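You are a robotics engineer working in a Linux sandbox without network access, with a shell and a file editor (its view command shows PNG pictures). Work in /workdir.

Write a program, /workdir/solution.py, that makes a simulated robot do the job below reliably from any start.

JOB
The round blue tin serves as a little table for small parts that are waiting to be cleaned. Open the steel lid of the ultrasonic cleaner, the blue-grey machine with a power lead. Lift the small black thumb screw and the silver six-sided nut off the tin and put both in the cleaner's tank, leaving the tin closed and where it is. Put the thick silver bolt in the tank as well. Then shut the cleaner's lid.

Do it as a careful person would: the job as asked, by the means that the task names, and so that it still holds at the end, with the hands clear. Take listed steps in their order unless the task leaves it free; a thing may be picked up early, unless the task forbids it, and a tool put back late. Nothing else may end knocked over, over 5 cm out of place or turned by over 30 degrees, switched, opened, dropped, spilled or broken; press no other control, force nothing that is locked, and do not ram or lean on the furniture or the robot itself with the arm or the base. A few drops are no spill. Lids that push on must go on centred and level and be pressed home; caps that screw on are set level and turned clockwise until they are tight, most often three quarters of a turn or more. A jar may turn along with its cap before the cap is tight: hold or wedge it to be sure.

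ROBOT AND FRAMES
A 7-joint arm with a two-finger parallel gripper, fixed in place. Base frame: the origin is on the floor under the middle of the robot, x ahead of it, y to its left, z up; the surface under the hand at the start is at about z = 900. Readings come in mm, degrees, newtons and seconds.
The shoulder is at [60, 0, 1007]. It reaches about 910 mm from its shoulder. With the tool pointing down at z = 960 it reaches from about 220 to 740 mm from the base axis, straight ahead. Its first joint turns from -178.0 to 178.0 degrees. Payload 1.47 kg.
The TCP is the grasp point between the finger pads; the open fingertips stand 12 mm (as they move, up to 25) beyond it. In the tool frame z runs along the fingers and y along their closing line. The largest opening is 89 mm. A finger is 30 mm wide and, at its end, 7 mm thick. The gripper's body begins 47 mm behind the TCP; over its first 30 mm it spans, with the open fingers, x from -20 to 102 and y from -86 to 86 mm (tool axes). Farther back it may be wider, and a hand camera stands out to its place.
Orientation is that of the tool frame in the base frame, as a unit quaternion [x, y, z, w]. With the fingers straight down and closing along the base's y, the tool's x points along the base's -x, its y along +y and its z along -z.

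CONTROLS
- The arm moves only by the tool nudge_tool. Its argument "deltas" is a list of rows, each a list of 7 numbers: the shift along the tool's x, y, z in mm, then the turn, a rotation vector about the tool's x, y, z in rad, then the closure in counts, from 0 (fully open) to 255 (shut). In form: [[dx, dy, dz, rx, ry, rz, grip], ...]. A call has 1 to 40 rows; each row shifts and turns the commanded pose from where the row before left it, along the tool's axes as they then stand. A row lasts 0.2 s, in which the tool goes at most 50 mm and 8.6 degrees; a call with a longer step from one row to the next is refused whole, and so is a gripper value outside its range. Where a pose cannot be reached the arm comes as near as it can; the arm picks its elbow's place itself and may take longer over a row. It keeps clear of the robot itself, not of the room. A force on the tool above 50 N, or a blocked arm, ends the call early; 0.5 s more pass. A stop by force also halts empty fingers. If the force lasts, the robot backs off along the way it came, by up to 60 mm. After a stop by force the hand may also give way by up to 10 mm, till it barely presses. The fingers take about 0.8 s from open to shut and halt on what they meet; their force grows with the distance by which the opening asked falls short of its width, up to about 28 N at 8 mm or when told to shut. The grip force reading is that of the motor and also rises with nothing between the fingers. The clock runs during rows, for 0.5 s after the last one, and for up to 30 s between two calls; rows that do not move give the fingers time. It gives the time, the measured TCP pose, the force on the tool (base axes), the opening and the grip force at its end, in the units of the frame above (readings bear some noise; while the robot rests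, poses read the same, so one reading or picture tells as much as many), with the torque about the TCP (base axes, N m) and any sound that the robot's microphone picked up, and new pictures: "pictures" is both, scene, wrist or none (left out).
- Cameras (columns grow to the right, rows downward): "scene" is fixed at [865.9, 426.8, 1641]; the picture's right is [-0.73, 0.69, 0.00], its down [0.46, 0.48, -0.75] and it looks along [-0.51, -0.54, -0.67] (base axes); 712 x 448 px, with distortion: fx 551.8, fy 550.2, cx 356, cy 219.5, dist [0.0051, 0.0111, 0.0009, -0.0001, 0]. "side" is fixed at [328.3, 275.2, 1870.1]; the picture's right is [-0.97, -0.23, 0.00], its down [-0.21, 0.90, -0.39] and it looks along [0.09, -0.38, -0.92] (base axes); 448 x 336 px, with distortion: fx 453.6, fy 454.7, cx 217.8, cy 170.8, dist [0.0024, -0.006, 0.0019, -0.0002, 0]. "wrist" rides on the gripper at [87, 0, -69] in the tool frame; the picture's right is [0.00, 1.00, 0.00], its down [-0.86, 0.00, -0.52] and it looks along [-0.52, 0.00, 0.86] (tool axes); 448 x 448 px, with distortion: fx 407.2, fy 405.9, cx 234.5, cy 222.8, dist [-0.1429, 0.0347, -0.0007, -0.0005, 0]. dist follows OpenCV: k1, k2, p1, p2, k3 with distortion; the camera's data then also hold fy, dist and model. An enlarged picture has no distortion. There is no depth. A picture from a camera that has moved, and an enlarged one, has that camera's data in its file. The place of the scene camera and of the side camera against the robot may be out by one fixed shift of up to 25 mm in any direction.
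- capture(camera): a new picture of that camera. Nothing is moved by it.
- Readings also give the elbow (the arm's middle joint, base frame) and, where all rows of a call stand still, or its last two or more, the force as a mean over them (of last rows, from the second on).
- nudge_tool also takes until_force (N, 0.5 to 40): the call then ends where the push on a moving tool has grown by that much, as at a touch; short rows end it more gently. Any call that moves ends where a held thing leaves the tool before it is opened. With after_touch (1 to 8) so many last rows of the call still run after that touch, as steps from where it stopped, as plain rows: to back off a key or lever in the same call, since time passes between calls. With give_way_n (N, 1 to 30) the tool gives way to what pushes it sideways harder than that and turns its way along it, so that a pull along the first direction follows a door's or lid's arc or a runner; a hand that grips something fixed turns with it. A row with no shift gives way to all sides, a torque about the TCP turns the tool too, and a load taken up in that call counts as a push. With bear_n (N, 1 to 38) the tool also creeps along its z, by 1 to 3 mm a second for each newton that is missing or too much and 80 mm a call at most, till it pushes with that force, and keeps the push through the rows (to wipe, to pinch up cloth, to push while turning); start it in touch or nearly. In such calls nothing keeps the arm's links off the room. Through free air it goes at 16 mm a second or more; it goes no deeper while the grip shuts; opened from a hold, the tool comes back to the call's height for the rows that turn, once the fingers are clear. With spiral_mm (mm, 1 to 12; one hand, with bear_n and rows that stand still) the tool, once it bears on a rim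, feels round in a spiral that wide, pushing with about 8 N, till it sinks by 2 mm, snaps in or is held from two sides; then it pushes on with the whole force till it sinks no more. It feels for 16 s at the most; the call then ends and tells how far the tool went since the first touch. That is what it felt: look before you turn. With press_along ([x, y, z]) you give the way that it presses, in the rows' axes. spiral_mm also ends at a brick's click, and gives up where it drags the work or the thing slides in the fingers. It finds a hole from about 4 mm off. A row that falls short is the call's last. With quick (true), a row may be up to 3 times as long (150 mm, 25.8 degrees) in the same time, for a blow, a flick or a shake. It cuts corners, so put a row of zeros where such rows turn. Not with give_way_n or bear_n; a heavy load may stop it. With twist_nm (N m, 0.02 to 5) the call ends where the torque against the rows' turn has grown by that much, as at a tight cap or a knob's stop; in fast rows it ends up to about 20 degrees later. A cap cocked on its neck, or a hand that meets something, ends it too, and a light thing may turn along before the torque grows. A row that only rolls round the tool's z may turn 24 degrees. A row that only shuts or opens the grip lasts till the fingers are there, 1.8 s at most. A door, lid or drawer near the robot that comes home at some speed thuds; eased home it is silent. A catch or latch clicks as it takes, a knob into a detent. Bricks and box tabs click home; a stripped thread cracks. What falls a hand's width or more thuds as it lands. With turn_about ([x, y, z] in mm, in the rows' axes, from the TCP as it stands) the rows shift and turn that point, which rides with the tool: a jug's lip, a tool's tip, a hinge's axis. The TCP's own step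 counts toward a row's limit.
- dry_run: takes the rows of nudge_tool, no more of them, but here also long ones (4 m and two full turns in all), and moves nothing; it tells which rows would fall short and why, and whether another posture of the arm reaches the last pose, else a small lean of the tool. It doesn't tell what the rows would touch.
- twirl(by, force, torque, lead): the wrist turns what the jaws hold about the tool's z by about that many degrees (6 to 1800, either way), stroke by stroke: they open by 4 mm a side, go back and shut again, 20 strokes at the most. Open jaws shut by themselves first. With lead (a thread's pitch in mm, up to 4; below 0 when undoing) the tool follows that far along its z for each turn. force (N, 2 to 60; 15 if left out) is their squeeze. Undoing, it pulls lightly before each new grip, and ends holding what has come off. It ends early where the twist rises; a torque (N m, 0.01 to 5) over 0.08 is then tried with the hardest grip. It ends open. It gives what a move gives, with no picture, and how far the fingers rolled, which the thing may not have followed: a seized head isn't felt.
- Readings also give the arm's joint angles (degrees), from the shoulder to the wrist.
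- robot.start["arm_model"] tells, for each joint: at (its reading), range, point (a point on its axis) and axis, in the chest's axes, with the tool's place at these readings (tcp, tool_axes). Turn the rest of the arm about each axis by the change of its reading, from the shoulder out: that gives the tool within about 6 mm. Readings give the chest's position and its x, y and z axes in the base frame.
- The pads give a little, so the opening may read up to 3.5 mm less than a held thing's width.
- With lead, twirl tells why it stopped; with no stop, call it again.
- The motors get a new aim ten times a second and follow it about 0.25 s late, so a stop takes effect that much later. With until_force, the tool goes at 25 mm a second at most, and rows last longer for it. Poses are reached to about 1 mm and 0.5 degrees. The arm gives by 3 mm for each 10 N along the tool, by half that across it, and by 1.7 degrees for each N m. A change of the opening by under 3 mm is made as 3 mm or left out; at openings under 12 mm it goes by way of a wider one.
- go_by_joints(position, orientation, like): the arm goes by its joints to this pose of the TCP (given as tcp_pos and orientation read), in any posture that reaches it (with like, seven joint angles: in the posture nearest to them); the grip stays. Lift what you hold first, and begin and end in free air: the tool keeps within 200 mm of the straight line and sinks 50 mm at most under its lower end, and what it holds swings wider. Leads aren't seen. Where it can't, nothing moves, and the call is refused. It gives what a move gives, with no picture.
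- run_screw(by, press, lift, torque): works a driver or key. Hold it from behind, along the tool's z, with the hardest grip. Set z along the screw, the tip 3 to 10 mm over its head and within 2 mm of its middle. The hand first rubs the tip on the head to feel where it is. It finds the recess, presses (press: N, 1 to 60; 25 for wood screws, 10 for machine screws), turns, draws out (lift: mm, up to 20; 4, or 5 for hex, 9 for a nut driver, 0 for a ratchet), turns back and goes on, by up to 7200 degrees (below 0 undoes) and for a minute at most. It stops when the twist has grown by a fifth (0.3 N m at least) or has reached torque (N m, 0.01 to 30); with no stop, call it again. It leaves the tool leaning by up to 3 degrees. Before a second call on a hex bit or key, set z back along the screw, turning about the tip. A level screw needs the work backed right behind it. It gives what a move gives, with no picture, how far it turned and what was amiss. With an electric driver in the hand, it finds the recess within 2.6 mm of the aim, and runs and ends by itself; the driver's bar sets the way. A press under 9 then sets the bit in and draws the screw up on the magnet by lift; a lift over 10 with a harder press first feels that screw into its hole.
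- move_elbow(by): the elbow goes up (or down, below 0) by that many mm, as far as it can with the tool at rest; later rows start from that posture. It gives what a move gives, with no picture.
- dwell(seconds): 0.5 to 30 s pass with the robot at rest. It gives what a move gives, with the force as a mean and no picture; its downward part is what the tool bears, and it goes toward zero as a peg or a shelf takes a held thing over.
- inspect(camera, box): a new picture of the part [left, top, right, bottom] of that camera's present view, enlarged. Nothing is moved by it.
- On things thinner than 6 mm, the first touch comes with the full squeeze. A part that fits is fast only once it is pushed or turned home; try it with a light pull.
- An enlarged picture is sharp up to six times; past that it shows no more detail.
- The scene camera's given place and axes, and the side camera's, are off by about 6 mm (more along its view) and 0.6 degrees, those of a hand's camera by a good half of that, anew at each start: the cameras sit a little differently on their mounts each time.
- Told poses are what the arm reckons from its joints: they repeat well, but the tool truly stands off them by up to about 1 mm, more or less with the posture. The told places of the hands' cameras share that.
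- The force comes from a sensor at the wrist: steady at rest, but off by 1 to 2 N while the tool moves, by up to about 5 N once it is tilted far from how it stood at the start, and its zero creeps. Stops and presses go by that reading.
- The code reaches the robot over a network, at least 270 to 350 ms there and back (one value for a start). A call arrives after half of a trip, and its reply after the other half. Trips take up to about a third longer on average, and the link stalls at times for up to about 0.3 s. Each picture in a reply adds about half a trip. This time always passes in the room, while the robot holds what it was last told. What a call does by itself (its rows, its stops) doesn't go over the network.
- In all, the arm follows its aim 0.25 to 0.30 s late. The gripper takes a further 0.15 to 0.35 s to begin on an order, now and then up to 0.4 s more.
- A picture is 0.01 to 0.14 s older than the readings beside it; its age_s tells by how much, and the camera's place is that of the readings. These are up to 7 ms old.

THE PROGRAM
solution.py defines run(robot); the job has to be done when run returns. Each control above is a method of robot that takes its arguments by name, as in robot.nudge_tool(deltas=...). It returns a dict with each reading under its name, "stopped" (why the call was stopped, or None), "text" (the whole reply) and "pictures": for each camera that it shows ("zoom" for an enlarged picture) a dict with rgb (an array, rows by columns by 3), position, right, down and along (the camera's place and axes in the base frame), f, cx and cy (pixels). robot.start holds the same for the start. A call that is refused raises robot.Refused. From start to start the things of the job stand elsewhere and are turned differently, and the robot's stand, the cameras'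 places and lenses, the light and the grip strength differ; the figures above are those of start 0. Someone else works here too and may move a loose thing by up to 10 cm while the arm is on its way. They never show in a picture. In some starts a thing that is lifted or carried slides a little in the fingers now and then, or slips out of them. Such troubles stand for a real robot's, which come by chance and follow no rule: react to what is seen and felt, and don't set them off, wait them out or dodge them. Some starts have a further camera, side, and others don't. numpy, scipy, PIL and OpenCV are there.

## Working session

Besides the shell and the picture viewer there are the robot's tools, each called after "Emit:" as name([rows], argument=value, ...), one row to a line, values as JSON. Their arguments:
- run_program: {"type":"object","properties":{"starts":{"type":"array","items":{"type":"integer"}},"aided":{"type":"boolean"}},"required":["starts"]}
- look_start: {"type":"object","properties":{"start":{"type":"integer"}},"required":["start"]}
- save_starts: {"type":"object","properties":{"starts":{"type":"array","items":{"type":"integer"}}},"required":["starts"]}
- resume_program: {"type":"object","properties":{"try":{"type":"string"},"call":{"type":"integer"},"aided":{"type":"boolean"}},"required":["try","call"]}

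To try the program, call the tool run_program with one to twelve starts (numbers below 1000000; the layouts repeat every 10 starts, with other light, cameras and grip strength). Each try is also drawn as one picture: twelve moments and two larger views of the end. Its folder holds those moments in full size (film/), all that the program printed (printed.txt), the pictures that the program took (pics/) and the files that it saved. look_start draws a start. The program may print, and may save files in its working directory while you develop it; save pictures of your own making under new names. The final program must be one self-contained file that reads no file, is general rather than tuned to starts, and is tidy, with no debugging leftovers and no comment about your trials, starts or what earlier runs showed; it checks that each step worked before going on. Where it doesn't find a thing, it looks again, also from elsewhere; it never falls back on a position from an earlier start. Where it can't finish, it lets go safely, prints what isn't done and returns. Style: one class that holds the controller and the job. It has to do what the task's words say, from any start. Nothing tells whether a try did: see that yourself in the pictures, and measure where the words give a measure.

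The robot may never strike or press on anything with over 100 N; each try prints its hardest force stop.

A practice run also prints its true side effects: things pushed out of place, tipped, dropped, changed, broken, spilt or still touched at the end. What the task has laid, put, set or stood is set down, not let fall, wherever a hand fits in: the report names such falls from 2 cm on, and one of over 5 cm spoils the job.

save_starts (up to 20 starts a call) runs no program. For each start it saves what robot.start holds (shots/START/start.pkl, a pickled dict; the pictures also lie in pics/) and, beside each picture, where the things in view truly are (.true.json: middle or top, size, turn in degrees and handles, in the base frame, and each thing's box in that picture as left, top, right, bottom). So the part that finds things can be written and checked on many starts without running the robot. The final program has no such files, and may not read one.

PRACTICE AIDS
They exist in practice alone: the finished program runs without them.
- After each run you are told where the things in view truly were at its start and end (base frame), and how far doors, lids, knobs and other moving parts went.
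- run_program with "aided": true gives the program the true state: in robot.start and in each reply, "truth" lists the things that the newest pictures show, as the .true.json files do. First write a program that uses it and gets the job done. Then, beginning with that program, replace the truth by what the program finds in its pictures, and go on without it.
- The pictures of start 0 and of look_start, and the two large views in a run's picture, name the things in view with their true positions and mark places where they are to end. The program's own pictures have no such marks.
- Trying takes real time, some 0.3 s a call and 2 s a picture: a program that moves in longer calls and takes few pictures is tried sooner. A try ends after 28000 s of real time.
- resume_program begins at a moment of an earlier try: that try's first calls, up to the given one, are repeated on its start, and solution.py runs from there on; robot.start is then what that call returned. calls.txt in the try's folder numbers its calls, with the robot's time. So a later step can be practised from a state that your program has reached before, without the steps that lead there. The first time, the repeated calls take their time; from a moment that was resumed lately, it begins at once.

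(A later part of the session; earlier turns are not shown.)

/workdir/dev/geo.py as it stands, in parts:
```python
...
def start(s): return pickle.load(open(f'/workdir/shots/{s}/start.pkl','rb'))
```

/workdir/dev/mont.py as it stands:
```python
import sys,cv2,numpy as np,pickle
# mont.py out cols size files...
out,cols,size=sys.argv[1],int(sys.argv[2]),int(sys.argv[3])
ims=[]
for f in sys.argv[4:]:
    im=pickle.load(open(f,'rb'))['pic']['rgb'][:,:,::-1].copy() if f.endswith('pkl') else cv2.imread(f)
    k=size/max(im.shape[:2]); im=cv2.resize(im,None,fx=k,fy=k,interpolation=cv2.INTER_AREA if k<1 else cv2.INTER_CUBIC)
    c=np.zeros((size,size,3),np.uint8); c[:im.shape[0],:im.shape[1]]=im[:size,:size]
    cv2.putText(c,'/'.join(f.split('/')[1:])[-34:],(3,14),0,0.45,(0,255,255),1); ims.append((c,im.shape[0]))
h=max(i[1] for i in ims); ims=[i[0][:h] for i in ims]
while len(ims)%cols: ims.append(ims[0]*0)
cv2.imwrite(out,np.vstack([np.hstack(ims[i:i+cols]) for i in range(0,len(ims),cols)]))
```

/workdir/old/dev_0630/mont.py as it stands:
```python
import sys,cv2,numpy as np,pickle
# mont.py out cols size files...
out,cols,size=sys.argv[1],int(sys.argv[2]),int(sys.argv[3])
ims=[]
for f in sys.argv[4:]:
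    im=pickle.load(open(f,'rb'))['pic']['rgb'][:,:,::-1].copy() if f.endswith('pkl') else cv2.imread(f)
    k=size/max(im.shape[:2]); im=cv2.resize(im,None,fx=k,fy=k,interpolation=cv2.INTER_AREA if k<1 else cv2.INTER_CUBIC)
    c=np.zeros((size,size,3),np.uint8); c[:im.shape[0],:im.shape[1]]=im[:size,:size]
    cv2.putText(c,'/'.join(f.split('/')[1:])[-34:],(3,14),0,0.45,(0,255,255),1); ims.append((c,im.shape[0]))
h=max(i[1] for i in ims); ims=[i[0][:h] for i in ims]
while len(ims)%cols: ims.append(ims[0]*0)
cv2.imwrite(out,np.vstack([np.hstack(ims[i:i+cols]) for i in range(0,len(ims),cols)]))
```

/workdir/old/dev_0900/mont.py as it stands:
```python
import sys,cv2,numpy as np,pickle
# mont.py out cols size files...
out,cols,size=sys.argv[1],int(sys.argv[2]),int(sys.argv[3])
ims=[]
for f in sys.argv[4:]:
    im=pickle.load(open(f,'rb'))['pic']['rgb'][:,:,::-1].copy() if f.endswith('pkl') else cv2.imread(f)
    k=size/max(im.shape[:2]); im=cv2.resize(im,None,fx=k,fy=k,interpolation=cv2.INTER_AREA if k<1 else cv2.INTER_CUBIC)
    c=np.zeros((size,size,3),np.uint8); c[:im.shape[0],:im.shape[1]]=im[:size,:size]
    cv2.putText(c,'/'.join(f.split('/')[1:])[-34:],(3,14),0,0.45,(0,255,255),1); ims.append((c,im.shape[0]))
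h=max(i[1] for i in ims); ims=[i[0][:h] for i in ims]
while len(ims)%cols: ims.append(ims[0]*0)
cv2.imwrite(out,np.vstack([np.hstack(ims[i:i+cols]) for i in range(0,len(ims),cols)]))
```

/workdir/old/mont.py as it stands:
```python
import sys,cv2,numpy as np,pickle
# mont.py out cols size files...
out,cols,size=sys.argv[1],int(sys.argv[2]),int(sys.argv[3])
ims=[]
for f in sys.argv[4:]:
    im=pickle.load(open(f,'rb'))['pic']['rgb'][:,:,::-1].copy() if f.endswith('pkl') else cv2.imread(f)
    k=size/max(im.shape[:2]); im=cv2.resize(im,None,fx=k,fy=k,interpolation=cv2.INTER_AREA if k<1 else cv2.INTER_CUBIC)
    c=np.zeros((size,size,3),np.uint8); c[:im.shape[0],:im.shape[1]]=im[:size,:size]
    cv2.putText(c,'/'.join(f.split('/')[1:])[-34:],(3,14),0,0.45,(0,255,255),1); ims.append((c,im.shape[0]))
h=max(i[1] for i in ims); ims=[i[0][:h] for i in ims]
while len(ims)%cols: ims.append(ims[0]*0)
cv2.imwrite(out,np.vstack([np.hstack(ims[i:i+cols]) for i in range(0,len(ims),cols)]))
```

Emit:
run_program(starts=[50,51,52,53,54,55,76,57,58,59])

```text
start 50: the program ran to its end; ended at 260 s after 120 calls; force stops 0; side effects: none; picture: runs/022_start50/film.png
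truly, at the start (base frame, mm): cleaner lid middle [396.0, 65.0, 1030.0], turned to -0.0 degrees (shut 0.0, open 100.0); small thumb screw middle [650.0, 34.0, 936.0], turned 90.0 degrees; nut middle [650.0, 70.0, 927.0], turned 90.0 degrees; bolt middle [709.0, -32.0, 909.0], turned 89.0 degrees; paste wax tin middle [650.0, 50.0, 910.0], turned 90.0 degrees; cleaner start key middle [467.0, 107.0, 972.0], slid to -0.0 (shut 0.0, open 3.0); cleaner plug middle [313.0, -180.0, 952.0], turned 90.0 degrees; cleaner lead middle [404.0, -127.0, 914.0]; nuts drawer middle [325.0, -305.0, 1027.0], slid to 0.0 (shut 0.0, open 85.0); shims drawer middle [325.0, -305.0, 982.0], slid to 0.0 (shut 0.0, open 85.0); washers drawer middle [325.0, -380.0, 1027.0], slid to 0.0 (shut 0.0, open 85.0); swivels drawer middle [325.0, -305.0, 937.0], slid to 0.0 (shut 0.0, open 85.0); wax tin lid middle [650.0, 50.0, 919.0], turned 90.0 degrees
truly, at the end (base frame, mm): cleaner lid middle [396.0, 65.0, 1030.0], turned to -0.0 degrees (shut 0.0, open 100.0); small thumb screw middle [414.0, 41.0, 974.0], turned 90.0 degrees; nut middle [414.0, 105.0, 965.0], turned 60.0 degrees; bolt middle [395.0, 72.0, 970.0], turned 179.0 degrees; paste wax tin middle [650.0, 50.0, 910.0], turned 90.0 degrees; cleaner start key middle [467.0, 107.0, 972.0], slid to -0.0 (shut 0.0, open 3.0); cleaner plug middle [313.0, -180.0, 952.0], turned 90.0 degrees; cleaner lead middle [404.0, -127.0, 914.0]; nuts drawer middle [325.0, -305.0, 1027.0], slid to 0.0 (shut 0.0, open 85.0)
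truly, parts that move: cleaner lid turns from 0 (shut) to 100 (open) degrees: -0 at the start, -0 to 99.8 on the way, -0 at the end; cleaner start key slides from 0 (shut) to 3 (open) mm: -0 at the start, -0 to -0 on the way, -0 at the end; nuts drawer slides from 0 (shut) to 85 (open) mm: 0 at the start, 0 to 0 on the way, 0 at the end; shims drawer slides from 0 (shut) to 85 (open) mm: 0 at the start, 0 to 0 on the way, 0 at the end; washers drawer slides from 0 (shut) to 85 (open) mm: 0 at the start, 0 to 0 on the way, 0 at the end; swivels drawer slides from 0 (shut) to 85 (open) mm: 0 at the start, 0 to 0 on the way, 0 at the end; kitchen scale tare button slides from 0 (shut) to 2 (open) mm: -0 at the start, -0 to -0 on the way, -0 at the end; studs drawer slides from 0 (shut) to 85 (open) mm: 0 at the start, 0 to 0 on the way, 0 at the end

start 51: the program ran to its end; ended at 342 s after 170 calls; force stops 0; side effects: none; picture: runs/022_start51/film.png
truly, at the start (base frame, mm): cleaner lid middle [199.0, 432.0, 1030.0], turned to -0.0 degrees (shut 0.0, open 100.0); small thumb screw middle [400.0, 590.0, 936.0], turned 135.0 degrees; nut middle [375.0, 615.0, 927.0], turned 135.0 degrees; bolt middle [496.0, 385.0, 909.0], turned -12.0 degrees; paste wax tin middle [389.0, 601.0, 910.0], turned 135.0 degrees; cleaner start key middle [219.0, 512.0, 972.0], slid to -0.0 (shut 0.0, open 3.0); cleaner plug middle [313.0, 200.0, 952.0], turned 135.0 degrees; cleaner lead middle [340.0, 301.0, 914.0]
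truly, at the end (base frame, mm): cleaner lid middle [199.0, 432.0, 1030.0], turned to -0.0 degrees (shut 0.0, open 100.0); small thumb screw middle [227.0, 427.0, 974.0], turned 118.0 degrees; nut middle [182.0, 475.0, 965.0], turned 103.0 degrees; bolt middle [190.0, 440.0, 970.0], turned 44.0 degrees; paste wax tin middle [389.0, 601.0, 910.0], turned 135.0 degrees; cleaner start key middle [219.0, 512.0, 972.0], slid to -0.0 (shut 0.0, open 3.0); cleaner plug middle [313.0, 200.0, 952.0], turned 135.0 degrees; cleaner lead middle [340.0, 301.0, 914.0]; nuts drawer middle [410.0, 120.0, 1027.0], slid to 0.0 (shut 0.0, open 85.0)
truly, parts that move: cleaner lid turns from 0 (shut) to 100 (open) degrees: -0 at the start, -0 to 99.7 on the way, -0 at the end; cleaner start key slides from 0 (shut) to 3 (open) mm: -0 at the start, -0 to -0 on the way, -0 at the end; nuts drawer slides from 0 (shut) to 85 (open) mm: 0 at the start, 0 to 0 on the way, 0 at the end; shims drawer slides from 0 (shut) to 85 (open) mm: 0 at the start, 0 to 0 on the way, 0 at the end; swivels drawer slides from 0 (shut) to 85 (open) mm: 0 at the start, 0 to 0 on the way, 0 at the end; kitchen scale tare button slides from 0 (shut) to 2 (open) mm: -0 at the start, -0 to -0 on the way, -0 at the end; washers drawer slides from 0 (shut) to 85 (open) mm: 0 at the start, 0 to 0 on the way, 0 at the end; studs drawer slides from 0 (shut) to 85 (open) mm: 0 at the start, 0 to 0 on the way, 0 at the end

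start 52: the program ran to its end; ended at 243 s after 114 calls; force stops 0; side effects: none; picture: runs/022_start52/film.png
truly, at the start (base frame, mm): cleaner lid middle [199.0, 432.0, 1030.0], turned to -0.0 degrees (shut 0.0, open 100.0); small thumb screw middle [400.0, 590.0, 936.0], turned 135.0 degrees; nut middle [375.0, 615.0, 927.0], turned 135.0 degrees; bolt middle [316.0, 554.0, 909.0], turned 27.0 degrees; paste wax tin middle [389.0, 601.0, 910.0], turned 135.0 degrees; nuts drawer middle [410.0, 120.0, 1027.0], slid to 0.0 (shut 0.0, open 85.0); washers drawer middle [463.0, 67.0, 1027.0], slid to 0.0 (shut 0.0, open 85.0); shims drawer middle [410.0, 120.0, 982.0], slid to 0.0 (shut 0.0, open 85.0); cleaner plug middle [313.0, 200.0, 952.0], turned 135.0 degrees; studs drawer middle [463.0, 67.0, 982.0], slid to 0.0 (shut 0.0, open 85.0); screws drawer middle [516.0, 14.0, 1027.0], slid to 0.0 (shut 0.0, open 85.0); swivels drawer middle [410.0, 120.0, 937.0], slid to 0.0 (shut 0.0, open 85.0); small parts cabinet middle [460.0, 64.0, 979.0], turned 135.0 degrees; jags drawer middle [463.0, 67.0, 937.0], slid to 0.0 (shut 0.0, open 85.0); cleaner lead middle [340.0, 301.0, 914.0]; pins drawer middle [516.0, 14.0, 937.0], slid to 0.0 (shut 0.0, open 85.0)
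truly, at the end (base frame, mm): cleaner lid middle [199.0, 432.0, 1030.0], turned to -0.0 degrees (shut 0.0, open 100.0); small thumb screw middle [230.0, 428.0, 974.0], turned 115.0 degrees; nut middle [184.0, 474.0, 965.0], turned 103.0 degrees; bolt middle [194.0, 434.0, 970.0], turned 44.0 degrees; paste wax tin middle [389.0, 601.0, 910.0], turned 135.0 degrees; cleaner start key middle [219.0, 512.0, 972.0], slid to -0.0 (shut 0.0, open 3.0); cleaner plug middle [313.0, 200.0, 952.0], turned 135.0 degrees; cleaner lead middle [340.0, 301.0, 914.0]; nuts drawer middle [410.0, 120.0, 1027.0], slid to 0.0 (shut 0.0, open 85.0)
truly, parts that move: cleaner lid turns from 0 (shut) to 100 (open) degrees: -0 at the start, -0 to 99 on the way, -0 at the end; nuts drawer slides from 0 (shut) to 85 (open) mm: 0 at the start, 0 to 0 on the way, 0 at the end; washers drawer slides from 0 (shut) to 85 (open) mm: 0 at the start, 0 to 0 on the way, 0 at the end; shims drawer slides from 0 (shut) to 85 (open) mm: 0 at the start, 0 to 0 on the way, 0 at the end; studs drawer slides from 0 (shut) to 85 (open) mm: 0 at the start, 0 to 0 on the way, 0 at the end; screws drawer slides from 0 (shut) to 85 (open) mm: 0 at the start, 0 to 0 on the way, 0 at the end; swivels drawer slides from 0 (shut) to 85 (open) mm: 0 at the start, 0 to 0 on the way, 0 at the end; jags drawer slides from 0 (shut) to 85 (open) mm: 0 at the start, 0 to 0 on the way, 0 at the end

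start 53: the program ran to its end; ended at 253 s after 116 calls; force stops 0; side effects: none; picture: runs/022_start53/film.png
truly, at the start (base frame, mm): cleaner lid middle [269.0, 361.0, 1030.0], turned to -0.0 degrees (shut 0.0, open 100.0); small thumb screw middle [471.0, 519.0, 936.0], turned 135.0 degrees; nut middle [445.0, 544.0, 927.0], turned 135.0 degrees; bolt middle [393.0, 593.0, 909.0], turned -11.0 degrees; paste wax tin middle [460.0, 530.0, 910.0], turned 135.0 degrees; nuts drawer middle [481.0, 49.0, 1027.0], slid to 0.0 (shut 0.0, open 85.0); cleaner plug middle [384.0, 129.0, 952.0], turned 135.0 degrees; shims drawer middle [481.0, 49.0, 982.0], slid to 0.0 (shut 0.0, open 85.0); washers drawer middle [534.0, -4.0, 1027.0], slid to 0.0 (shut 0.0, open 85.0); studs drawer middle [534.0, -4.0, 982.0], slid to 0.0 (shut 0.0, open 85.0); swivels drawer middle [481.0, 49.0, 937.0], slid to 0.0 (shut 0.0, open 85.0); screws drawer middle [587.0, -57.0, 1027.0], slid to 0.0 (shut 0.0, open 85.0); cleaner lead middle [411.0, 231.0, 914.0]; small parts cabinet middle [531.0, -7.0, 979.0], turned 135.0 degrees; jags drawer middle [534.0, -4.0, 937.0], slid to 0.0 (shut 0.0, open 85.0); springs drawer middle [587.0, -57.0, 982.0], slid to 0.0 (shut 0.0, open 85.0)
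truly, at the end (base frame, mm): cleaner lid middle [269.0, 361.0, 1030.0], turned to -0.0 degrees (shut 0.0, open 100.0); small thumb screw middle [300.0, 357.0, 974.0], turned 135.0 degrees; nut middle [253.0, 404.0, 965.0], turned 105.0 degrees; bolt middle [264.0, 364.0, 970.0], turned 44.0 degrees; paste wax tin middle [460.0, 530.0, 910.0], turned 135.0 degrees; cleaner start key middle [290.0, 441.0, 972.0], slid to -0.0 (shut 0.0, open 3.0); cleaner plug middle [384.0, 129.0, 952.0], turned 135.0 degrees; cleaner lead middle [411.0, 231.0, 914.0]; nuts drawer middle [481.0, 49.0, 1027.0], slid to 0.0 (shut 0.0, open 85.0)
truly, parts that move: cleaner lid turns from 0 (shut) to 100 (open) degrees: -0 at the start, -0 to 100 on the way, -0 at the end; nuts drawer slides from 0 (shut) to 85 (open) mm: 0 at the start, 0 to 0 on the way, 0 at the end; shims drawer slides from 0 (shut) to 85 (open) mm: 0 at the start, 0 to 0 on the way, 0 at the end; washers drawer slides from 0 (shut) to 85 (open) mm: 0 at the start, 0 to 0 on the way, 0 at the end; studs drawer slides from 0 (shut) to 85 (open) mm: 0 at the start, 0 to 0 on the way, 0 at the end; swivels drawer slides from 0 (shut) to 85 (open) mm: 0 at the start, 0 to 0 on the way, 0 at the end; screws drawer slides from 0 (shut) to 85 (open) mm: 0 at the start, 0 to 0 on the way, 0 at the end; jags drawer slides from 0 (shut) to 85 (open) mm: 0 at the start, 0 to 0 on the way, 0 at the end

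start 54: the program ran to its end; ended at 261 s after 120 calls; force stops 0; side effects: none; picture: runs/022_start54/film.png
truly, at the start (base frame, mm): cleaner lid middle [396.0, 165.0, 1030.0], turned to -0.0 degrees (shut 0.0, open 100.0); small thumb screw middle [650.0, 135.0, 936.0], turned 90.0 degrees; nut middle [650.0, 170.0, 927.0], turned 90.0 degrees; bolt middle [736.0, -4.0, 909.0], turned 166.0 degrees; paste wax tin middle [650.0, 150.0, 910.0], turned 90.0 degrees; cleaner start key middle [466.0, 207.0, 972.0], slid to -0.0 (shut 0.0, open 3.0); cleaner plug middle [313.0, -80.0, 952.0], turned 90.0 degrees; cleaner lead middle [403.0, -27.0, 914.0]
truly, at the end (base frame, mm): cleaner lid middle [396.0, 165.0, 1030.0], turned to -0.0 degrees (shut 0.0, open 100.0); small thumb screw middle [416.0, 141.0, 974.0], turned 72.0 degrees; nut middle [416.0, 205.0, 965.0], turned 62.0 degrees; bolt middle [394.0, 172.0, 970.0], turned -180.0 degrees; paste wax tin middle [650.0, 150.0, 910.0], turned 90.0 degrees; cleaner start key middle [466.0, 207.0, 972.0], slid to -0.0 (shut 0.0, open 3.0); cleaner plug middle [313.0, -80.0, 952.0], turned 90.0 degrees; cleaner lead middle [403.0, -27.0, 914.0]; nuts drawer middle [325.0, -205.0, 1027.0], slid to 0.0 (shut 0.0, open 85.0)
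truly, parts that move: cleaner lid turns from 0 (shut) to 100 (open) degrees: -0 at the start, -0 to 99.4 on the way, -0 at the end; cleaner start key slides from 0 (shut) to 3 (open) mm: -0 at the start, -0 to -0 on the way, -0 at the end; nuts drawer slides from 0 (shut) to 85 (open) mm: 0 at the start, 0 to 0 on the way, 0 at the end; shims drawer slides from 0 (shut) to 85 (open) mm: 0 at the start, 0 to 0 on the way, 0 at the end; swivels drawer slides from 0 (shut) to 85 (open) mm: 0 at the start, 0 to 0 on the way, 0 at the end; kitchen scale tare button slides from 0 (shut) to 2 (open) mm: -0 at the start, -0 to -0 on the way, -0 at the end; washers drawer slides from 0 (shut) to 85 (open) mm: 0 at the start, 0 to 0 on the way, 0 at the end; studs drawer slides from 0 (shut) to 85 (open) mm: 0 at the start, 0 to 0 on the way, 0 at the end

start 55: the program ran to its end; ended at 254 s after 114 calls; force stops 0; side effects: none; picture: runs/022_start55/film.png
truly, at the start (base frame, mm): cleaner lid middle [305.0, 397.0, 1030.0], turned to -0.0 degrees (shut 0.0, open 100.0); small thumb screw middle [506.0, 555.0, 936.0], turned 135.0 degrees; nut middle [481.0, 580.0, 927.0], turned 135.0 degrees; bolt middle [535.0, 332.0, 909.0], turned -27.0 degrees; paste wax tin middle [495.0, 566.0, 910.0], turned 135.0 degrees; cleaner start key middle [325.0, 476.0, 972.0], slid to -0.0 (shut 0.0, open 3.0)
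truly, at the end (base frame, mm): cleaner lid middle [305.0, 397.0, 1030.0], turned to -0.0 degrees (shut 0.0, open 100.0); small thumb screw middle [343.0, 394.0, 969.0], turned 152.0 degrees; nut middle [285.0, 436.0, 965.0], turned 106.0 degrees; bolt middle [300.0, 398.0, 970.0], turned 43.0 degrees; paste wax tin middle [495.0, 566.0, 910.0], turned 135.0 degrees; cleaner start key middle [325.0, 476.0, 972.0], slid to -0.0 (shut 0.0, open 3.0); cleaner plug middle [419.0, 165.0, 952.0], turned 135.0 degrees; cleaner lead middle [446.0, 266.0, 914.0]; nuts drawer middle [516.0, 85.0, 1027.0], slid to 0.0 (shut 0.0, open 85.0)
truly, parts that move: cleaner lid turns from 0 (shut) to 100 (open) degrees: -0 at the start, -0 to 100 on the way, -0 at the end; cleaner start key slides from 0 (shut) to 3 (open) mm: -0 at the start, -0 to -0 on the way, -0 at the end; nuts drawer slides from 0 (shut) to 85 (open) mm: 0 at the start, 0 to 0 on the way, 0 at the end; shims drawer slides from 0 (shut) to 85 (open) mm: 0 at the start, 0 to 0 on the way, 0 at the end; swivels drawer slides from 0 (shut) to 85 (open) mm: 0 at the start, 0 to 0 on the way, 0 at the end; kitchen scale tare button slides from 0 (shut) to 2 (open) mm: -0 at the start, -0 to -0 on the way, -0 at the end; washers drawer slides from 0 (shut) to 85 (open) mm: 0 at the start, 0 to 0 on the way, 0 at the end; studs drawer slides from 0 (shut) to 85 (open) mm: 0 at the start, 0 to 0 on the way, 0 at the end

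start 76: the program ran to its end; ended at 277 s after 126 calls; force stops 0; side effects: none; picture: runs/022_start76/film.png
truly, at the start (base frame, mm): cleaner lid middle [326.0, -234.0, 1030.0], turned to -0.0 degrees (shut 0.0, open 100.0); small thumb screw middle [484.0, -436.0, 936.0], turned 45.0 degrees; nut middle [509.0, -410.0, 927.0], turned 45.0 degrees; bolt middle [254.0, -466.0, 909.0], turned 33.0 degrees; paste wax tin middle [495.0, -424.0, 910.0], turned 45.0 degrees; cleaner start key middle [405.0, -254.0, 972.0], slid to -0.0 (shut 0.0, open 3.0); cleaner plug middle [94.0, -349.0, 952.0], turned 45.0 degrees; cleaner lead middle [195.0, -375.0, 914.0]
truly, at the end (base frame, mm): cleaner lid middle [326.0, -234.0, 1030.0], turned to -0.0 degrees (shut 0.0, open 100.0); small thumb screw middle [321.0, -263.0, 974.0], turned 45.0 degrees; nut middle [368.0, -216.0, 965.0], turned 18.0 degrees; bolt middle [333.0, -224.0, 970.0], turned 134.0 degrees; paste wax tin middle [495.0, -424.0, 910.0], turned 45.0 degrees; cleaner start key middle [405.0, -254.0, 972.0], slid to -0.0 (shut 0.0, open 3.0); cleaner plug middle [94.0, -349.0, 952.0], turned 45.0 degrees; cleaner lead middle [195.0, -375.0, 914.0]; nuts drawer middle [14.0, -445.0, 1027.0], slid to 0.0 (shut 0.0, open 85.0)
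truly, parts that move: cleaner lid turns from 0 (shut) to 100 (open) degrees: -0 at the start, -0 to 99.6 on the way, -0 at the end; cleaner start key slides from 0 (shut) to 3 (open) mm: -0 at the start, -0 to -0 on the way, -0 at the end; nuts drawer slides from 0 (shut) to 85 (open) mm: 0 at the start, 0 to 0 on the way, 0 at the end; shims drawer slides from 0 (shut) to 85 (open) mm: 0 at the start, 0 to 0 on the way, 0 at the end; swivels drawer slides from 0 (shut) to 85 (open) mm: 0 at the start, 0 to 0 on the way, 0 at the end; kitchen scale tare button slides from 0 (shut) to 2 (open) mm: -0 at the start, -0 to -0 on the way, -0 at the end; washers drawer slides from 0 (shut) to 85 (open) mm: 0 at the start, 0 to 0 on the way, 0 at the end; studs drawer slides from 0 (shut) to 85 (open) mm: 0 at the start, 0 to 0 on the way, 0 at the end

start 57: the program ran to its end; ended at 257 s after 117 calls; force stops 0; side effects: none; picture: runs/022_start57/film.png
truly, at the start (base frame, mm): cleaner lid middle [199.0, 432.0, 1030.0], turned to -0.0 degrees (shut 0.0, open 100.0); small thumb screw middle [400.0, 590.0, 936.0], turned 135.0 degrees; nut middle [375.0, 615.0, 927.0], turned 135.0 degrees; bolt middle [496.0, 410.0, 909.0], turned -35.0 degrees; paste wax tin middle [389.0, 601.0, 910.0], turned 135.0 degrees; cleaner start key middle [219.0, 512.0, 972.0], slid to -0.0 (shut 0.0, open 3.0)
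truly, at the end (base frame, mm): cleaner lid middle [199.0, 432.0, 1030.0], turned to -0.0 degrees (shut 0.0, open 100.0); small thumb screw middle [227.0, 429.0, 974.0], turned 116.0 degrees; nut middle [182.0, 475.0, 965.0], turned 105.0 degrees; bolt middle [191.0, 441.0, 970.0], turned 44.0 degrees; paste wax tin middle [389.0, 601.0, 910.0], turned 135.0 degrees; cleaner start key middle [219.0, 512.0, 972.0], slid to -0.0 (shut 0.0, open 3.0); cleaner plug middle [313.0, 200.0, 952.0], turned 135.0 degrees; cleaner lead middle [340.0, 301.0, 914.0]; nuts drawer middle [410.0, 120.0, 1027.0], slid to 0.0 (shut 0.0, open 85.0)
truly, parts that move: cleaner lid turns from 0 (shut) to 100 (open) degrees: -0 at the start, -0 to 100 on the way, -0 at the end; cleaner start key slides from 0 (shut) to 3 (open) mm: -0 at the start, -0 to -0 on the way, -0 at the end; nuts drawer slides from 0 (shut) to 85 (open) mm: 0 at the start, 0 to 0 on the way, 0 at the end; shims drawer slides from 0 (shut) to 85 (open) mm: 0 at the start, 0 to 0 on the way, 0 at the end; swivels drawer slides from 0 (shut) to 85 (open) mm: 0 at the start, 0 to 0 on the way, 0 at the end; kitchen scale tare button slides from 0 (shut) to 2 (open) mm: -0 at the start, -0 to -0 on the way, -0 at the end; washers drawer slides from 0 (shut) to 85 (open) mm: 0 at the start, 0 to 0 on the way, 0 at the end; studs drawer slides from 0 (shut) to 85 (open) mm: 0 at the start, 0 to 0 on the way, 0 at the end

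start 58: the program ran to its end; ended at 266 s after 119 calls; force stops 0; side effects: none; picture: runs/022_start58/film.png
truly, at the start (base frame, mm): cleaner lid middle [397.0, -163.0, 1030.0], turned to -0.0 degrees (shut 0.0, open 100.0); small thumb screw middle [554.0, -365.0, 936.0], turned 45.0 degrees; nut middle [580.0, -340.0, 927.0], turned 45.0 degrees; bolt middle [481.0, -248.0, 909.0], turned -133.0 degrees; paste wax tin middle [566.0, -354.0, 910.0], turned 45.0 degrees; cleaner start key middle [476.0, -184.0, 972.0], slid to -0.0 (shut 0.0, open 3.0); cleaner plug middle [165.0, -278.0, 952.0], turned 45.0 degrees
truly, at the end (base frame, mm): cleaner lid middle [397.0, -163.0, 1030.0], turned to -0.0 degrees (shut 0.0, open 100.0); small thumb screw middle [394.0, -195.0, 974.0], turned 28.0 degrees; nut middle [439.0, -145.0, 965.0], turned 15.0 degrees; bolt middle [403.0, -153.0, 970.0], turned 134.0 degrees; paste wax tin middle [566.0, -354.0, 910.0], turned 45.0 degrees; cleaner start key middle [476.0, -184.0, 972.0], slid to -0.0 (shut 0.0, open 3.0); cleaner plug middle [165.0, -278.0, 952.0], turned 45.0 degrees; cleaner lead middle [266.0, -304.0, 914.0]; nuts drawer middle [85.0, -375.0, 1027.0], slid to 0.0 (shut 0.0, open 85.0)
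truly, parts that move: cleaner lid turns from 0 (shut) to 100 (open) degrees: -0 at the start, -0 to 99.8 on the way, -0 at the end; cleaner start key slides from 0 (shut) to 3 (open) mm: -0 at the start, -0 to -0 on the way, -0 at the end; nuts drawer slides from 0 (shut) to 85 (open) mm: 0 at the start, 0 to 0 on the way, 0 at the end; shims drawer slides from 0 (shut) to 85 (open) mm: 0 at the start, 0 to 0 on the way, 0 at the end; swivels drawer slides from 0 (shut) to 85 (open) mm: 0 at the start, 0 to 0 on the way, 0 at the end; kitchen scale tare button slides from 0 (shut) to 2 (open) mm: -0 at the start, -0 to -0 on the way, -0 at the end; washers drawer slides from 0 (shut) to 85 (open) mm: 0 at the start, 0 to 0 on the way, 0 at the end; studs drawer slides from 0 (shut) to 85 (open) mm: 0 at the start, 0 to 0 on the way, 0 at the end

start 59: the program ran to its end; ended at 275 s after 120 calls; force stops 0; side effects: none; picture: runs/022_start59/film.png
truly, at the start (base frame, mm): cleaner lid middle [396.0, 65.0, 1030.0], turned to -0.0 degrees (shut 0.0, open 100.0); small thumb screw middle [650.0, 35.0, 936.0], turned 90.0 degrees; nut middle [650.0, 70.0, 927.0], turned 90.0 degrees; bolt middle [550.0, -84.0, 909.0], turned 47.0 degrees; paste wax tin middle [650.0, 50.0, 910.0], turned 90.0 degrees; cleaner start key middle [467.0, 107.0, 972.0], slid to -0.0 (shut 0.0, open 3.0); cleaner plug middle [313.0, -180.0, 952.0], turned 90.0 degrees; cleaner lead middle [404.0, -127.0, 914.0]
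truly, at the end (base frame, mm): cleaner lid middle [396.0, 65.0, 1030.0], turned to -0.0 degrees (shut 0.0, open 100.0); small thumb screw middle [415.0, 41.0, 974.0], turned 90.0 degrees; nut middle [415.0, 108.0, 965.0], turned 61.0 degrees; bolt middle [396.0, 77.0, 970.0], turned -1.0 degrees; paste wax tin middle [650.0, 50.0, 910.0], turned 90.0 degrees; cleaner start key middle [467.0, 107.0, 972.0], slid to -0.0 (shut 0.0, open 3.0); cleaner plug middle [313.0, -180.0, 952.0], turned 90.0 degrees; cleaner lead middle [404.0, -127.0, 914.0]; nuts drawer middle [325.0, -305.0, 1027.0], slid to 0.0 (shut 0.0, open 85.0)
truly, parts that move: cleaner lid turns from 0 (shut) to 100 (open) degrees: -0 at the start, -0 to 99.3 on the way, -0 at the end; cleaner start key slides from 0 (shut) to 3 (open) mm: -0 at the start, -0 to -0 on the way, -0 at the end; nuts drawer slides from 0 (shut) to 85 (open) mm: 0 at the start, 0 to 0 on the way, 0 at the end; shims drawer slides from 0 (shut) to 85 (open) mm: 0 at the start, 0 to 0 on the way, 0 at the end; swivels drawer slides from 0 (shut) to 85 (open) mm: 0 at the start, 0 to 0 on the way, 0 at the end; washers drawer slides from 0 (shut) to 85 (open) mm: 0 at the start, 0 to 0 on the way, 0 at the end; kitchen scale tare button slides from 0 (shut) to 2 (open) mm: -0 at the start, -0 to -0 on the way, -0 at the end; studs drawer slides from 0 (shut) to 85 (open) mm: 0 at the start, 0 to 0 on the way, 0 at the end
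```

```bash
cd /workdir; ls runs/022_start51 runs/022_start51/pics | tr '\n' ' ' | cut -c1-1500; echo; for s in 51 76; do awk '{printf "%s:%s ", int($2), substr($4,1,1)}' runs/022_start$s/calls.txt; echo; done; echo 66; awk '{printf "%s:%s ", int($2), substr($4,1,1)}' runs/020_start66/calls.txt; echo; echo 41;  awk '{printf "%s:%s ", int($2), substr($4,1,1)}' runs/020_start41/calls.txt
```

```text
runs/022_start51: calls.txt film film.png pics printed.txt solution.py  runs/022_start51/pics: 000_scene.json 000_scene.png 000_side.json 000_side.png 000_wrist.json 000_wrist.png 003_wrist.json 003_wrist.png 006_wrist.json 006_wrist.png 007_zoom.json 007_zoom.png 010_wrist.json 010_wrist.png 011_zoom.json 011_zoom.png 013_wrist.json 013_wrist.png 015_zoom.json 015_zoom.png 029_wrist.json 029_wrist.png 031_wrist.json 031_wrist.png 034_wrist.json 034_wrist.png 036_wrist.json 036_wrist.png 039_wrist.json 039_wrist.png 041_wrist.json 041_wrist.png 044_wrist.json 044_wrist.png 047_wrist.json 047_wrist.png 049_wrist.json 049_wrist.png 050_zoom.json 050_zoom.png 053_wrist.json 053_wrist.png 054_zoom.json 054_zoom.png 075_wrist.json 075_wrist.png 077_wrist.json 077_wrist.png 078_zoom.json 078_zoom.png 081_wrist.json 081_wrist.png 082_zoom.json 082_zoom.png 101_wrist.json 101_wrist.png 103_wrist.json 103_wrist.png 104_zoom.json 104_zoom.png 105_zoom.json 105_zoom.png 106_zoom.json 106_zoom.png 107_zoom.json 107_zoom.png 108_zoom.json 108_zoom.png 111_wrist.json 111_wrist.png 112_zoom.json 112_zoom.png 113_zoom.json 113_zoom.png 114_zoom.json 114_zoom.png 115_zoom.json 115_zoom.png 116_zoom.json 116_zoom.png 119_wrist.json 119_wrist.png 120_zoom.json 120_zoom.png 121_zoom.json 121_zoom.png 122_zoom.json 122_zoom.png 123_zoom.json 123_zoom.png 124_zoom.json 124_zoom.png 126_wrist.json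 126_wrist.png 127_zoom.json 127_zoom.png 141_wrist.json 141_wrist.png 143_wrist.json 143_wrist.png 144

7:g 7:c 13:n 13:c 13:i 20:n 20:c 21:i 25:n 25:c 26:i 28:n 31:n 34:n 36:n 45:n 47:n 49:n 51:n 53:n 53:c 55:n 55:c 58:n 58:c 61:n 62:c 65:n 65:c 69:n 69:c 72:n 72:c 77:n 77:c 81:n 81:c 82:i 84:n 84:c 84:i 87:n 93:n 95:g 98:n 100:n 101:n 103:n 105:n 108:n 112:n 115:n 117:n 120:n 122:n 124:n 125:c 128:n 128:c 129:i 131:n 131:c 131:i 134:n 140:n 143:n 145:n 146:n 148:n 150:n 153:n 157:n 160:n 161:n 164:n 167:n 169:n 169:c 172:n 172:c 173:i 174:i 174:i 175:i 176:i 178:n 178:c 179:i 180:i 181:i 181:i 182:i 186:n 186:c 187:i 188:i 189:i 190:i 191:i 194:n 194:c 195:i 197:n 204:n 207:n 209:n 210:n 212:n 214:n 215:n 219:n 221:n 221:c 225:n 225:c 225:i 227:n 228:c 228:i 231:n 238:n 241:n 243:n 244:n 246:n 247:n 249:n 254:n 256:n 256:c 260:n 260:c 261:i 264:n 264:c 267:n 267:c 268:i 270:n 271:c 271:i 273:n 273:c 274:i 277:n 283:n 286:n 288:n 289:n 291:n 293:n 296:n 301:n 303:n 305:n 308:n 310:n 312:n 313:c 315:n 317:n 320:n 322:n 331:n 333:n 335:n 336:n 339:n 341:n 341:c 
8:g 9:c 14:n 14:c 14:i 21:n 21:c 22:i 26:n 26:c 27:i 29:n 31:n 35:n 36:n 46:n 48:n 50:n 52:n 54:n 54:c 56:n 56:c 59:n 59:c 62:n 62:c 65:n 65:c 68:n 69:c 72:n 73:c 76:n 76:c 82:n 82:c 89:n 89:c 94:n 94:c 95:i 96:n 97:c 97:i 100:n 107:n 109:g 112:n 114:n 115:n 117:n 119:n 122:n 126:n 129:n 131:n 134:n 136:n 139:n 139:c 142:n 142:c 143:i 145:n 145:c 145:i 148:n 154:n 156:g 159:n 161:n 162:n 164:n 166:n 169:n 174:n 175:n 177:n 180:n 183:n 185:n 186:c 190:n 190:c 191:i 192:i 192:i 193:i 194:i 198:n 198:c 199:i 200:i 201:i 201:i 202:i 206:n 207:c 207:i 210:n 216:n 219:n 222:n 223:n 225:n 227:n 231:n 235:n 238:n 240:n 243:n 245:n 247:n 247:c 250:n 251:n 255:n 257:n 266:n 268:n 270:n 272:n 274:n 276:n 276:c 
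66
7:g 7:c 12:n 13:c 13:i 20:n 20:c 21:i 25:n 25:c 25:i 28:n 30:n 33:n 35:n 45:n 47:n 49:n 51:n 53:n 53:c 55:n 56:c 58:n 59:c 61:n 62:c 64:n 65:c 68:n 68:c 72:n 72:c 75:n 76:c 82:n 82:c 89:n 90:c 94:n 94:c 95:i 96:n 97:c 97:i 100:n 107:n 109:g 112:n 114:n 115:n 117:n 120:n 123:n 127:n 130:n 131:n 134:n 137:n 139:n 140:c 143:n 143:c 144:i 145:n 146:c 146:i 149:n 155:n 157:g 160:n 162:n 164:n 165:n 168:n 171:n 175:n 177:n 179:n 181:n 184:n 186:n 186:c 189:n 189:c 190:i 191:i 192:i 192:i 193:i 197:n 197:c 197:i 200:n 206:n 209:n 212:n 213:n 215:n 217:n 222:n 226:n 229:n 231:n 234:n 236:n 238:n 238:c 240:n 242:n 245:n 247:n 256:n 258:n 260:n 262:n 264:n 266:n 267:c 
41
7:g 7:c 12:n 13:c 13:i 20:n 20:c 21:i 25:n 25:c 26:i 28:n 31:n 34:n 36:n 45:n 47:n 49:n 51:n 53:n 53:c 55:n 56:c 58:n 59:c 62:n 62:c 65:n 65:c 69:n 70:c 73:n 73:c 78:n 78:c 82:n 82:c 83:i 84:n 85:c 85:i 88:n 94:n 96:g 99:n 102:n 103:n 105:n 107:n 110:n 114:n 117:n 119:n 121:n 124:n 126:n 127:c 130:n 130:c 131:i 133:n 133:c 134:i 136:n 143:n 146:n 148:n 149:n 151:n 153:n 156:n 161:n 163:n 165:n 167:n 170:n 172:n 172:c 175:n 175:c 176:i 177:i 178:i 179:i 180:i 183:n 183:c 184:i 185:i 186:i 187:i 188:i 191:n 191:c 192:i 195:n 201:n 204:n 207:n 208:n 210:n 212:n 215:n 219:n 222:n 224:n 226:n 229:n 231:n 232:c 234:n 236:n 239:n 241:n 250:n 252:n 254:n 256:n 258:n 260:n 261:c 
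```

View /workdir/runs/022_start51/film.png

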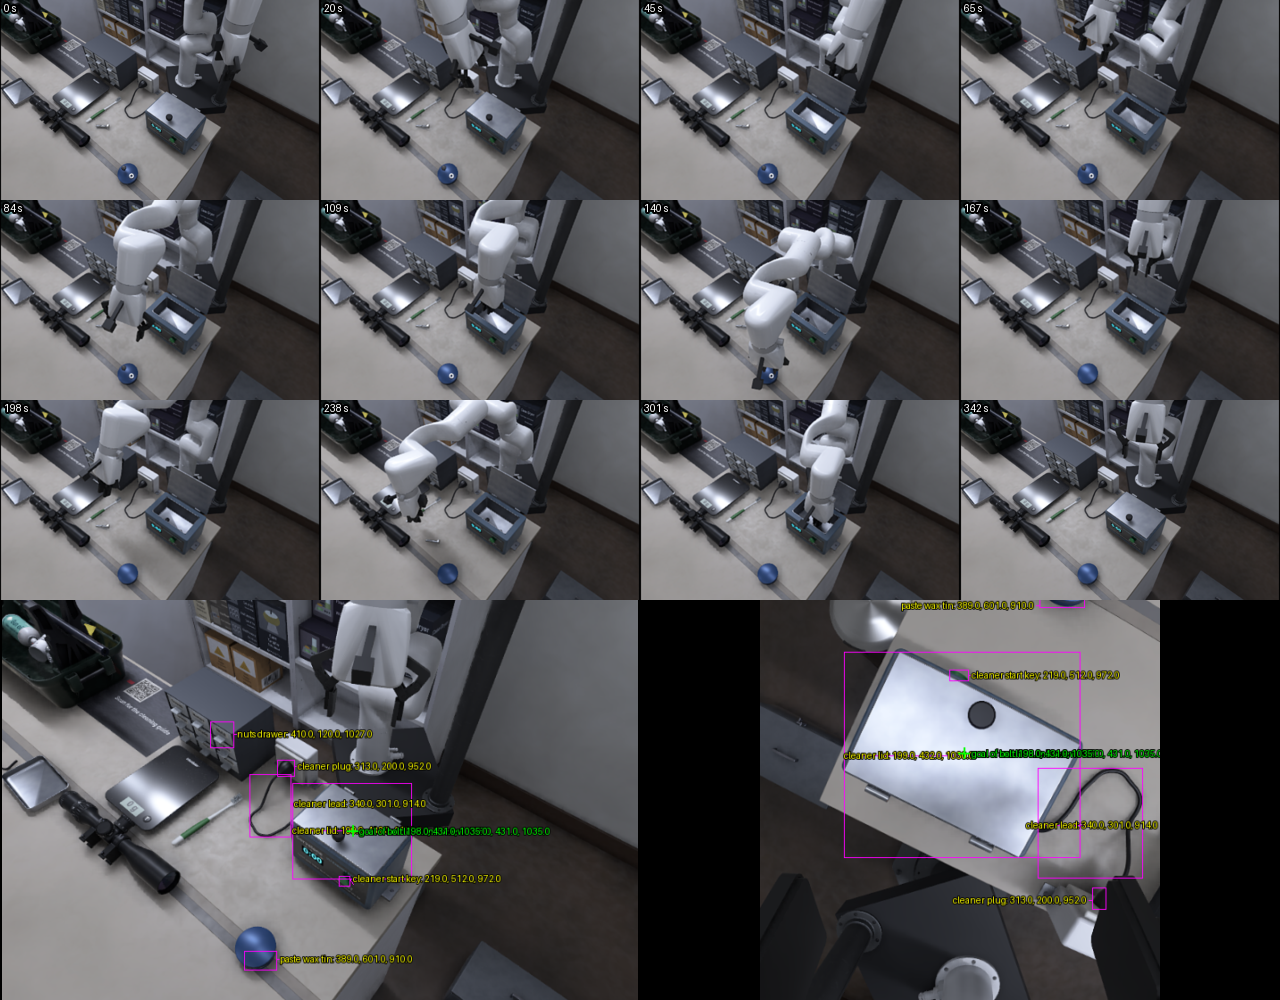

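```bash
cd /workdir; awk '$2>193 && $2<258 {printf "%s@%s%s ", $1, int($2), substr($4,1,1)}' runs/022_start51/calls.txt; echo; ls runs/022_start51/pics/*zoom.png | tail -7; python dev/mont.py m.png 6 220 $(ls runs/022_start51/pics/*zoom.png | tail -6); cat > solution.py <<'E'
def run(robot):
    print({k: robot.start[k] for k in ("time", "tcp_pos", "opening", "stopped")})
E
```

```text
100@194n 101@194c 102@195i 103@197n 104@204n 105@207n 106@209n 107@210n 108@212n 109@214n 110@215n 111@219n 112@221n 113@221c 114@225n 115@225c 116@225i 117@227n 118@228c 119@228i 120@231n 121@238n 122@241n 123@243n 124@244n 125@246n 126@247n 127@249n 128@254n 129@256n 130@256c 
runs/022_start51/pics/127_zoom.png
runs/022_start51/pics/144_zoom.png
runs/022_start51/pics/147_zoom.png
runs/022_start51/pics/163_zoom.png
runs/022_start51/pics/169_zoom.png
runs/022_start51/pics/172_zoom.png
runs/022_start51/pics/175_zoom.png
```

View /workdir/m.png

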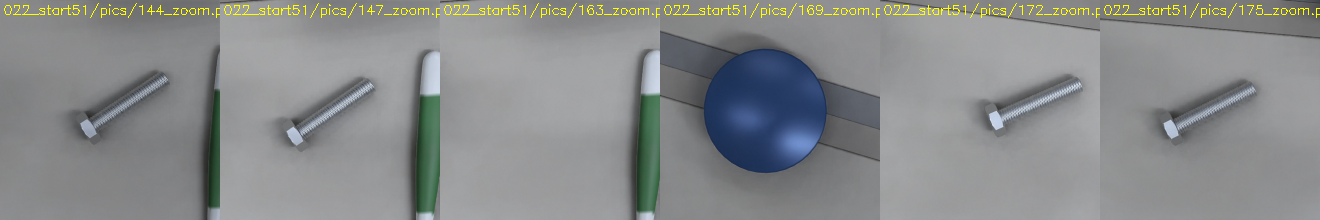

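```bash
cd /workdir && cat solution.py | head -20 && md5sum old/solution_final_a.py && sed -n 95,140p runs/022_start51/calls.txt
```

```text
def run(robot):
    print({k: robot.start[k] for k in ("time", "tcp_pos", "opening", "stopped")})
d81c27681326eea3ae536d9bcf657cdd  old/solution_final_a.py
95 187.9 s inspect
96 188.7 s inspect
97 189.5 s inspect
98 190.3 s inspect
99 191.1 s inspect
100 194.1 s nudge_tool
101 194.5 s capture
102 195.0 s inspect
103 197.8 s nudge_tool
104 204.1 s nudge_tool
105 207.2 s nudge_tool
106 209.6 s nudge_tool
107 210.7 s nudge_tool
108 212.4 s nudge_tool
109 214.1 s nudge_tool
110 215.4 s nudge_tool
111 219.2 s nudge_tool
112 221.5 s nudge_tool
113 221.9 s capture
114 225.1 s nudge_tool
115 225.4 s capture
116 225.9 s inspect
117 227.9 s nudge_tool
118 228.2 s capture
119 228.7 s inspect
120 231.7 s nudge_tool
121 238.0 s nudge_tool
122 241.1 s nudge_tool
123 243.1 s nudge_tool
124 244.2 s nudge_tool
125 246.1 s nudge_tool
126 247.7 s nudge_tool
127 249.8 s nudge_tool
128 254.1 s nudge_tool
129 256.3 s nudge_tool
130 256.6 s capture
131 260.3 s nudge_tool
132 260.6 s capture
133 261.1 s inspect
134 264.1 s nudge_tool
135 264.4 s capture
136 267.3 s nudge_tool
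137 267.6 s capture
138 268.1 s inspect
139 270.6 s nudge_tool
140 271.0 s capture
```

Emit:
resume_program(try="022_start51", call=108)

```text
start 51: the program ran to its end; ended at 213 s after 0 calls; force stops 0; side effects: spare screw is still touched; picture: runs/023_start51/film.png
truly, at the start (base frame, mm): cleaner lid middle [199.0, 432.0, 1030.0], turned to -0.0 degrees (shut 0.0, open 100.0); small thumb screw middle [400.0, 590.0, 936.0], turned 135.0 degrees; nut middle [375.0, 615.0, 927.0], turned 135.0 degrees; bolt middle [496.0, 385.0, 909.0], turned -12.0 degrees; paste wax tin middle [389.0, 601.0, 910.0], turned 135.0 degrees; cleaner start key middle [219.0, 512.0, 972.0], slid to -0.0 (shut 0.0, open 3.0); cleaner plug middle [313.0, 200.0, 952.0], turned 135.0 degrees; cleaner lead middle [340.0, 301.0, 914.0]
truly, at the end (base frame, mm): cleaner lid middle [142.0, 376.0, 1097.0], turned to 99.7 degrees (shut 0.0, open 100.0); small thumb screw middle [227.0, 427.0, 974.0], turned 118.0 degrees; cleaner tank middle [198.0, 431.0, 992.0], turned 135.0 degrees; nut middle [182.0, 475.0, 965.0], turned 103.0 degrees; bolt middle [496.0, 383.0, 909.0], turned -12.0 degrees; paste wax tin middle [389.0, 601.0, 910.0], turned 135.0 degrees; nylon cleaning brush middle [495.0, 297.0, 908.0], turned -141.0 degrees; kitchen scale tare button middle [626.0, 294.0, 919.0], slid to -0.0 (shut 0.0, open 2.0); cleaner lead middle [340.0, 301.0, 914.0]; rifle scope middle [684.0, 342.0, 929.0], turned 137.0 degrees; kitchen scale middle [605.0, 194.0, 909.0], turned 135.0 degrees; wax tin lid middle [389.0, 601.0, 919.0], turned 135.0 degrees; cleaner plug middle [313.0, 200.0, 952.0], turned 135.0 degrees; swivels drawer middle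 [410.0, 120.0, 937.0], slid to 0.0 (shut 0.0, open 85.0); nuts drawer middle [410.0, 120.0, 1027.0], slid to 0.0 (shut 0.0, open 85.0); cleaner start key middle [219.0, 512.0, 972.0], slid to -0.0 (shut 0.0, open 3.0)
truly, parts that move: cleaner lid turns from 0 (shut) to 100 (open) degrees: -0 at the start, -0 to 99.7 on the way, 99.7 at the end; cleaner start key slides from 0 (shut) to 3 (open) mm: -0 at the start, -0 to -0 on the way, -0 at the end; nuts drawer slides from 0 (shut) to 85 (open) mm: 0 at the start, 0 to 0 on the way, 0 at the end; shims drawer slides from 0 (shut) to 85 (open) mm: 0 at the start, 0 to 0 on the way, 0 at the end; swivels drawer slides from 0 (shut) to 85 (open) mm: 0 at the start, 0 to 0 on the way, 0 at the end; kitchen scale tare button slides from 0 (shut) to 2 (open) mm: -0 at the start, -0 to -0 on the way, -0 at the end; washers drawer slides from 0 (shut) to 85 (open) mm: 0 at the start, 0 to 0 on the way, 0 at the end; studs drawer slides from 0 (shut) to 85 (open) mm: 0 at the start, 0 to 0 on the way, 0 at the end
{'time': 212.4, 'tcp_pos': [494.7, 384.0, 925.3], 'opening': 9.7, 'stopped': None}
```

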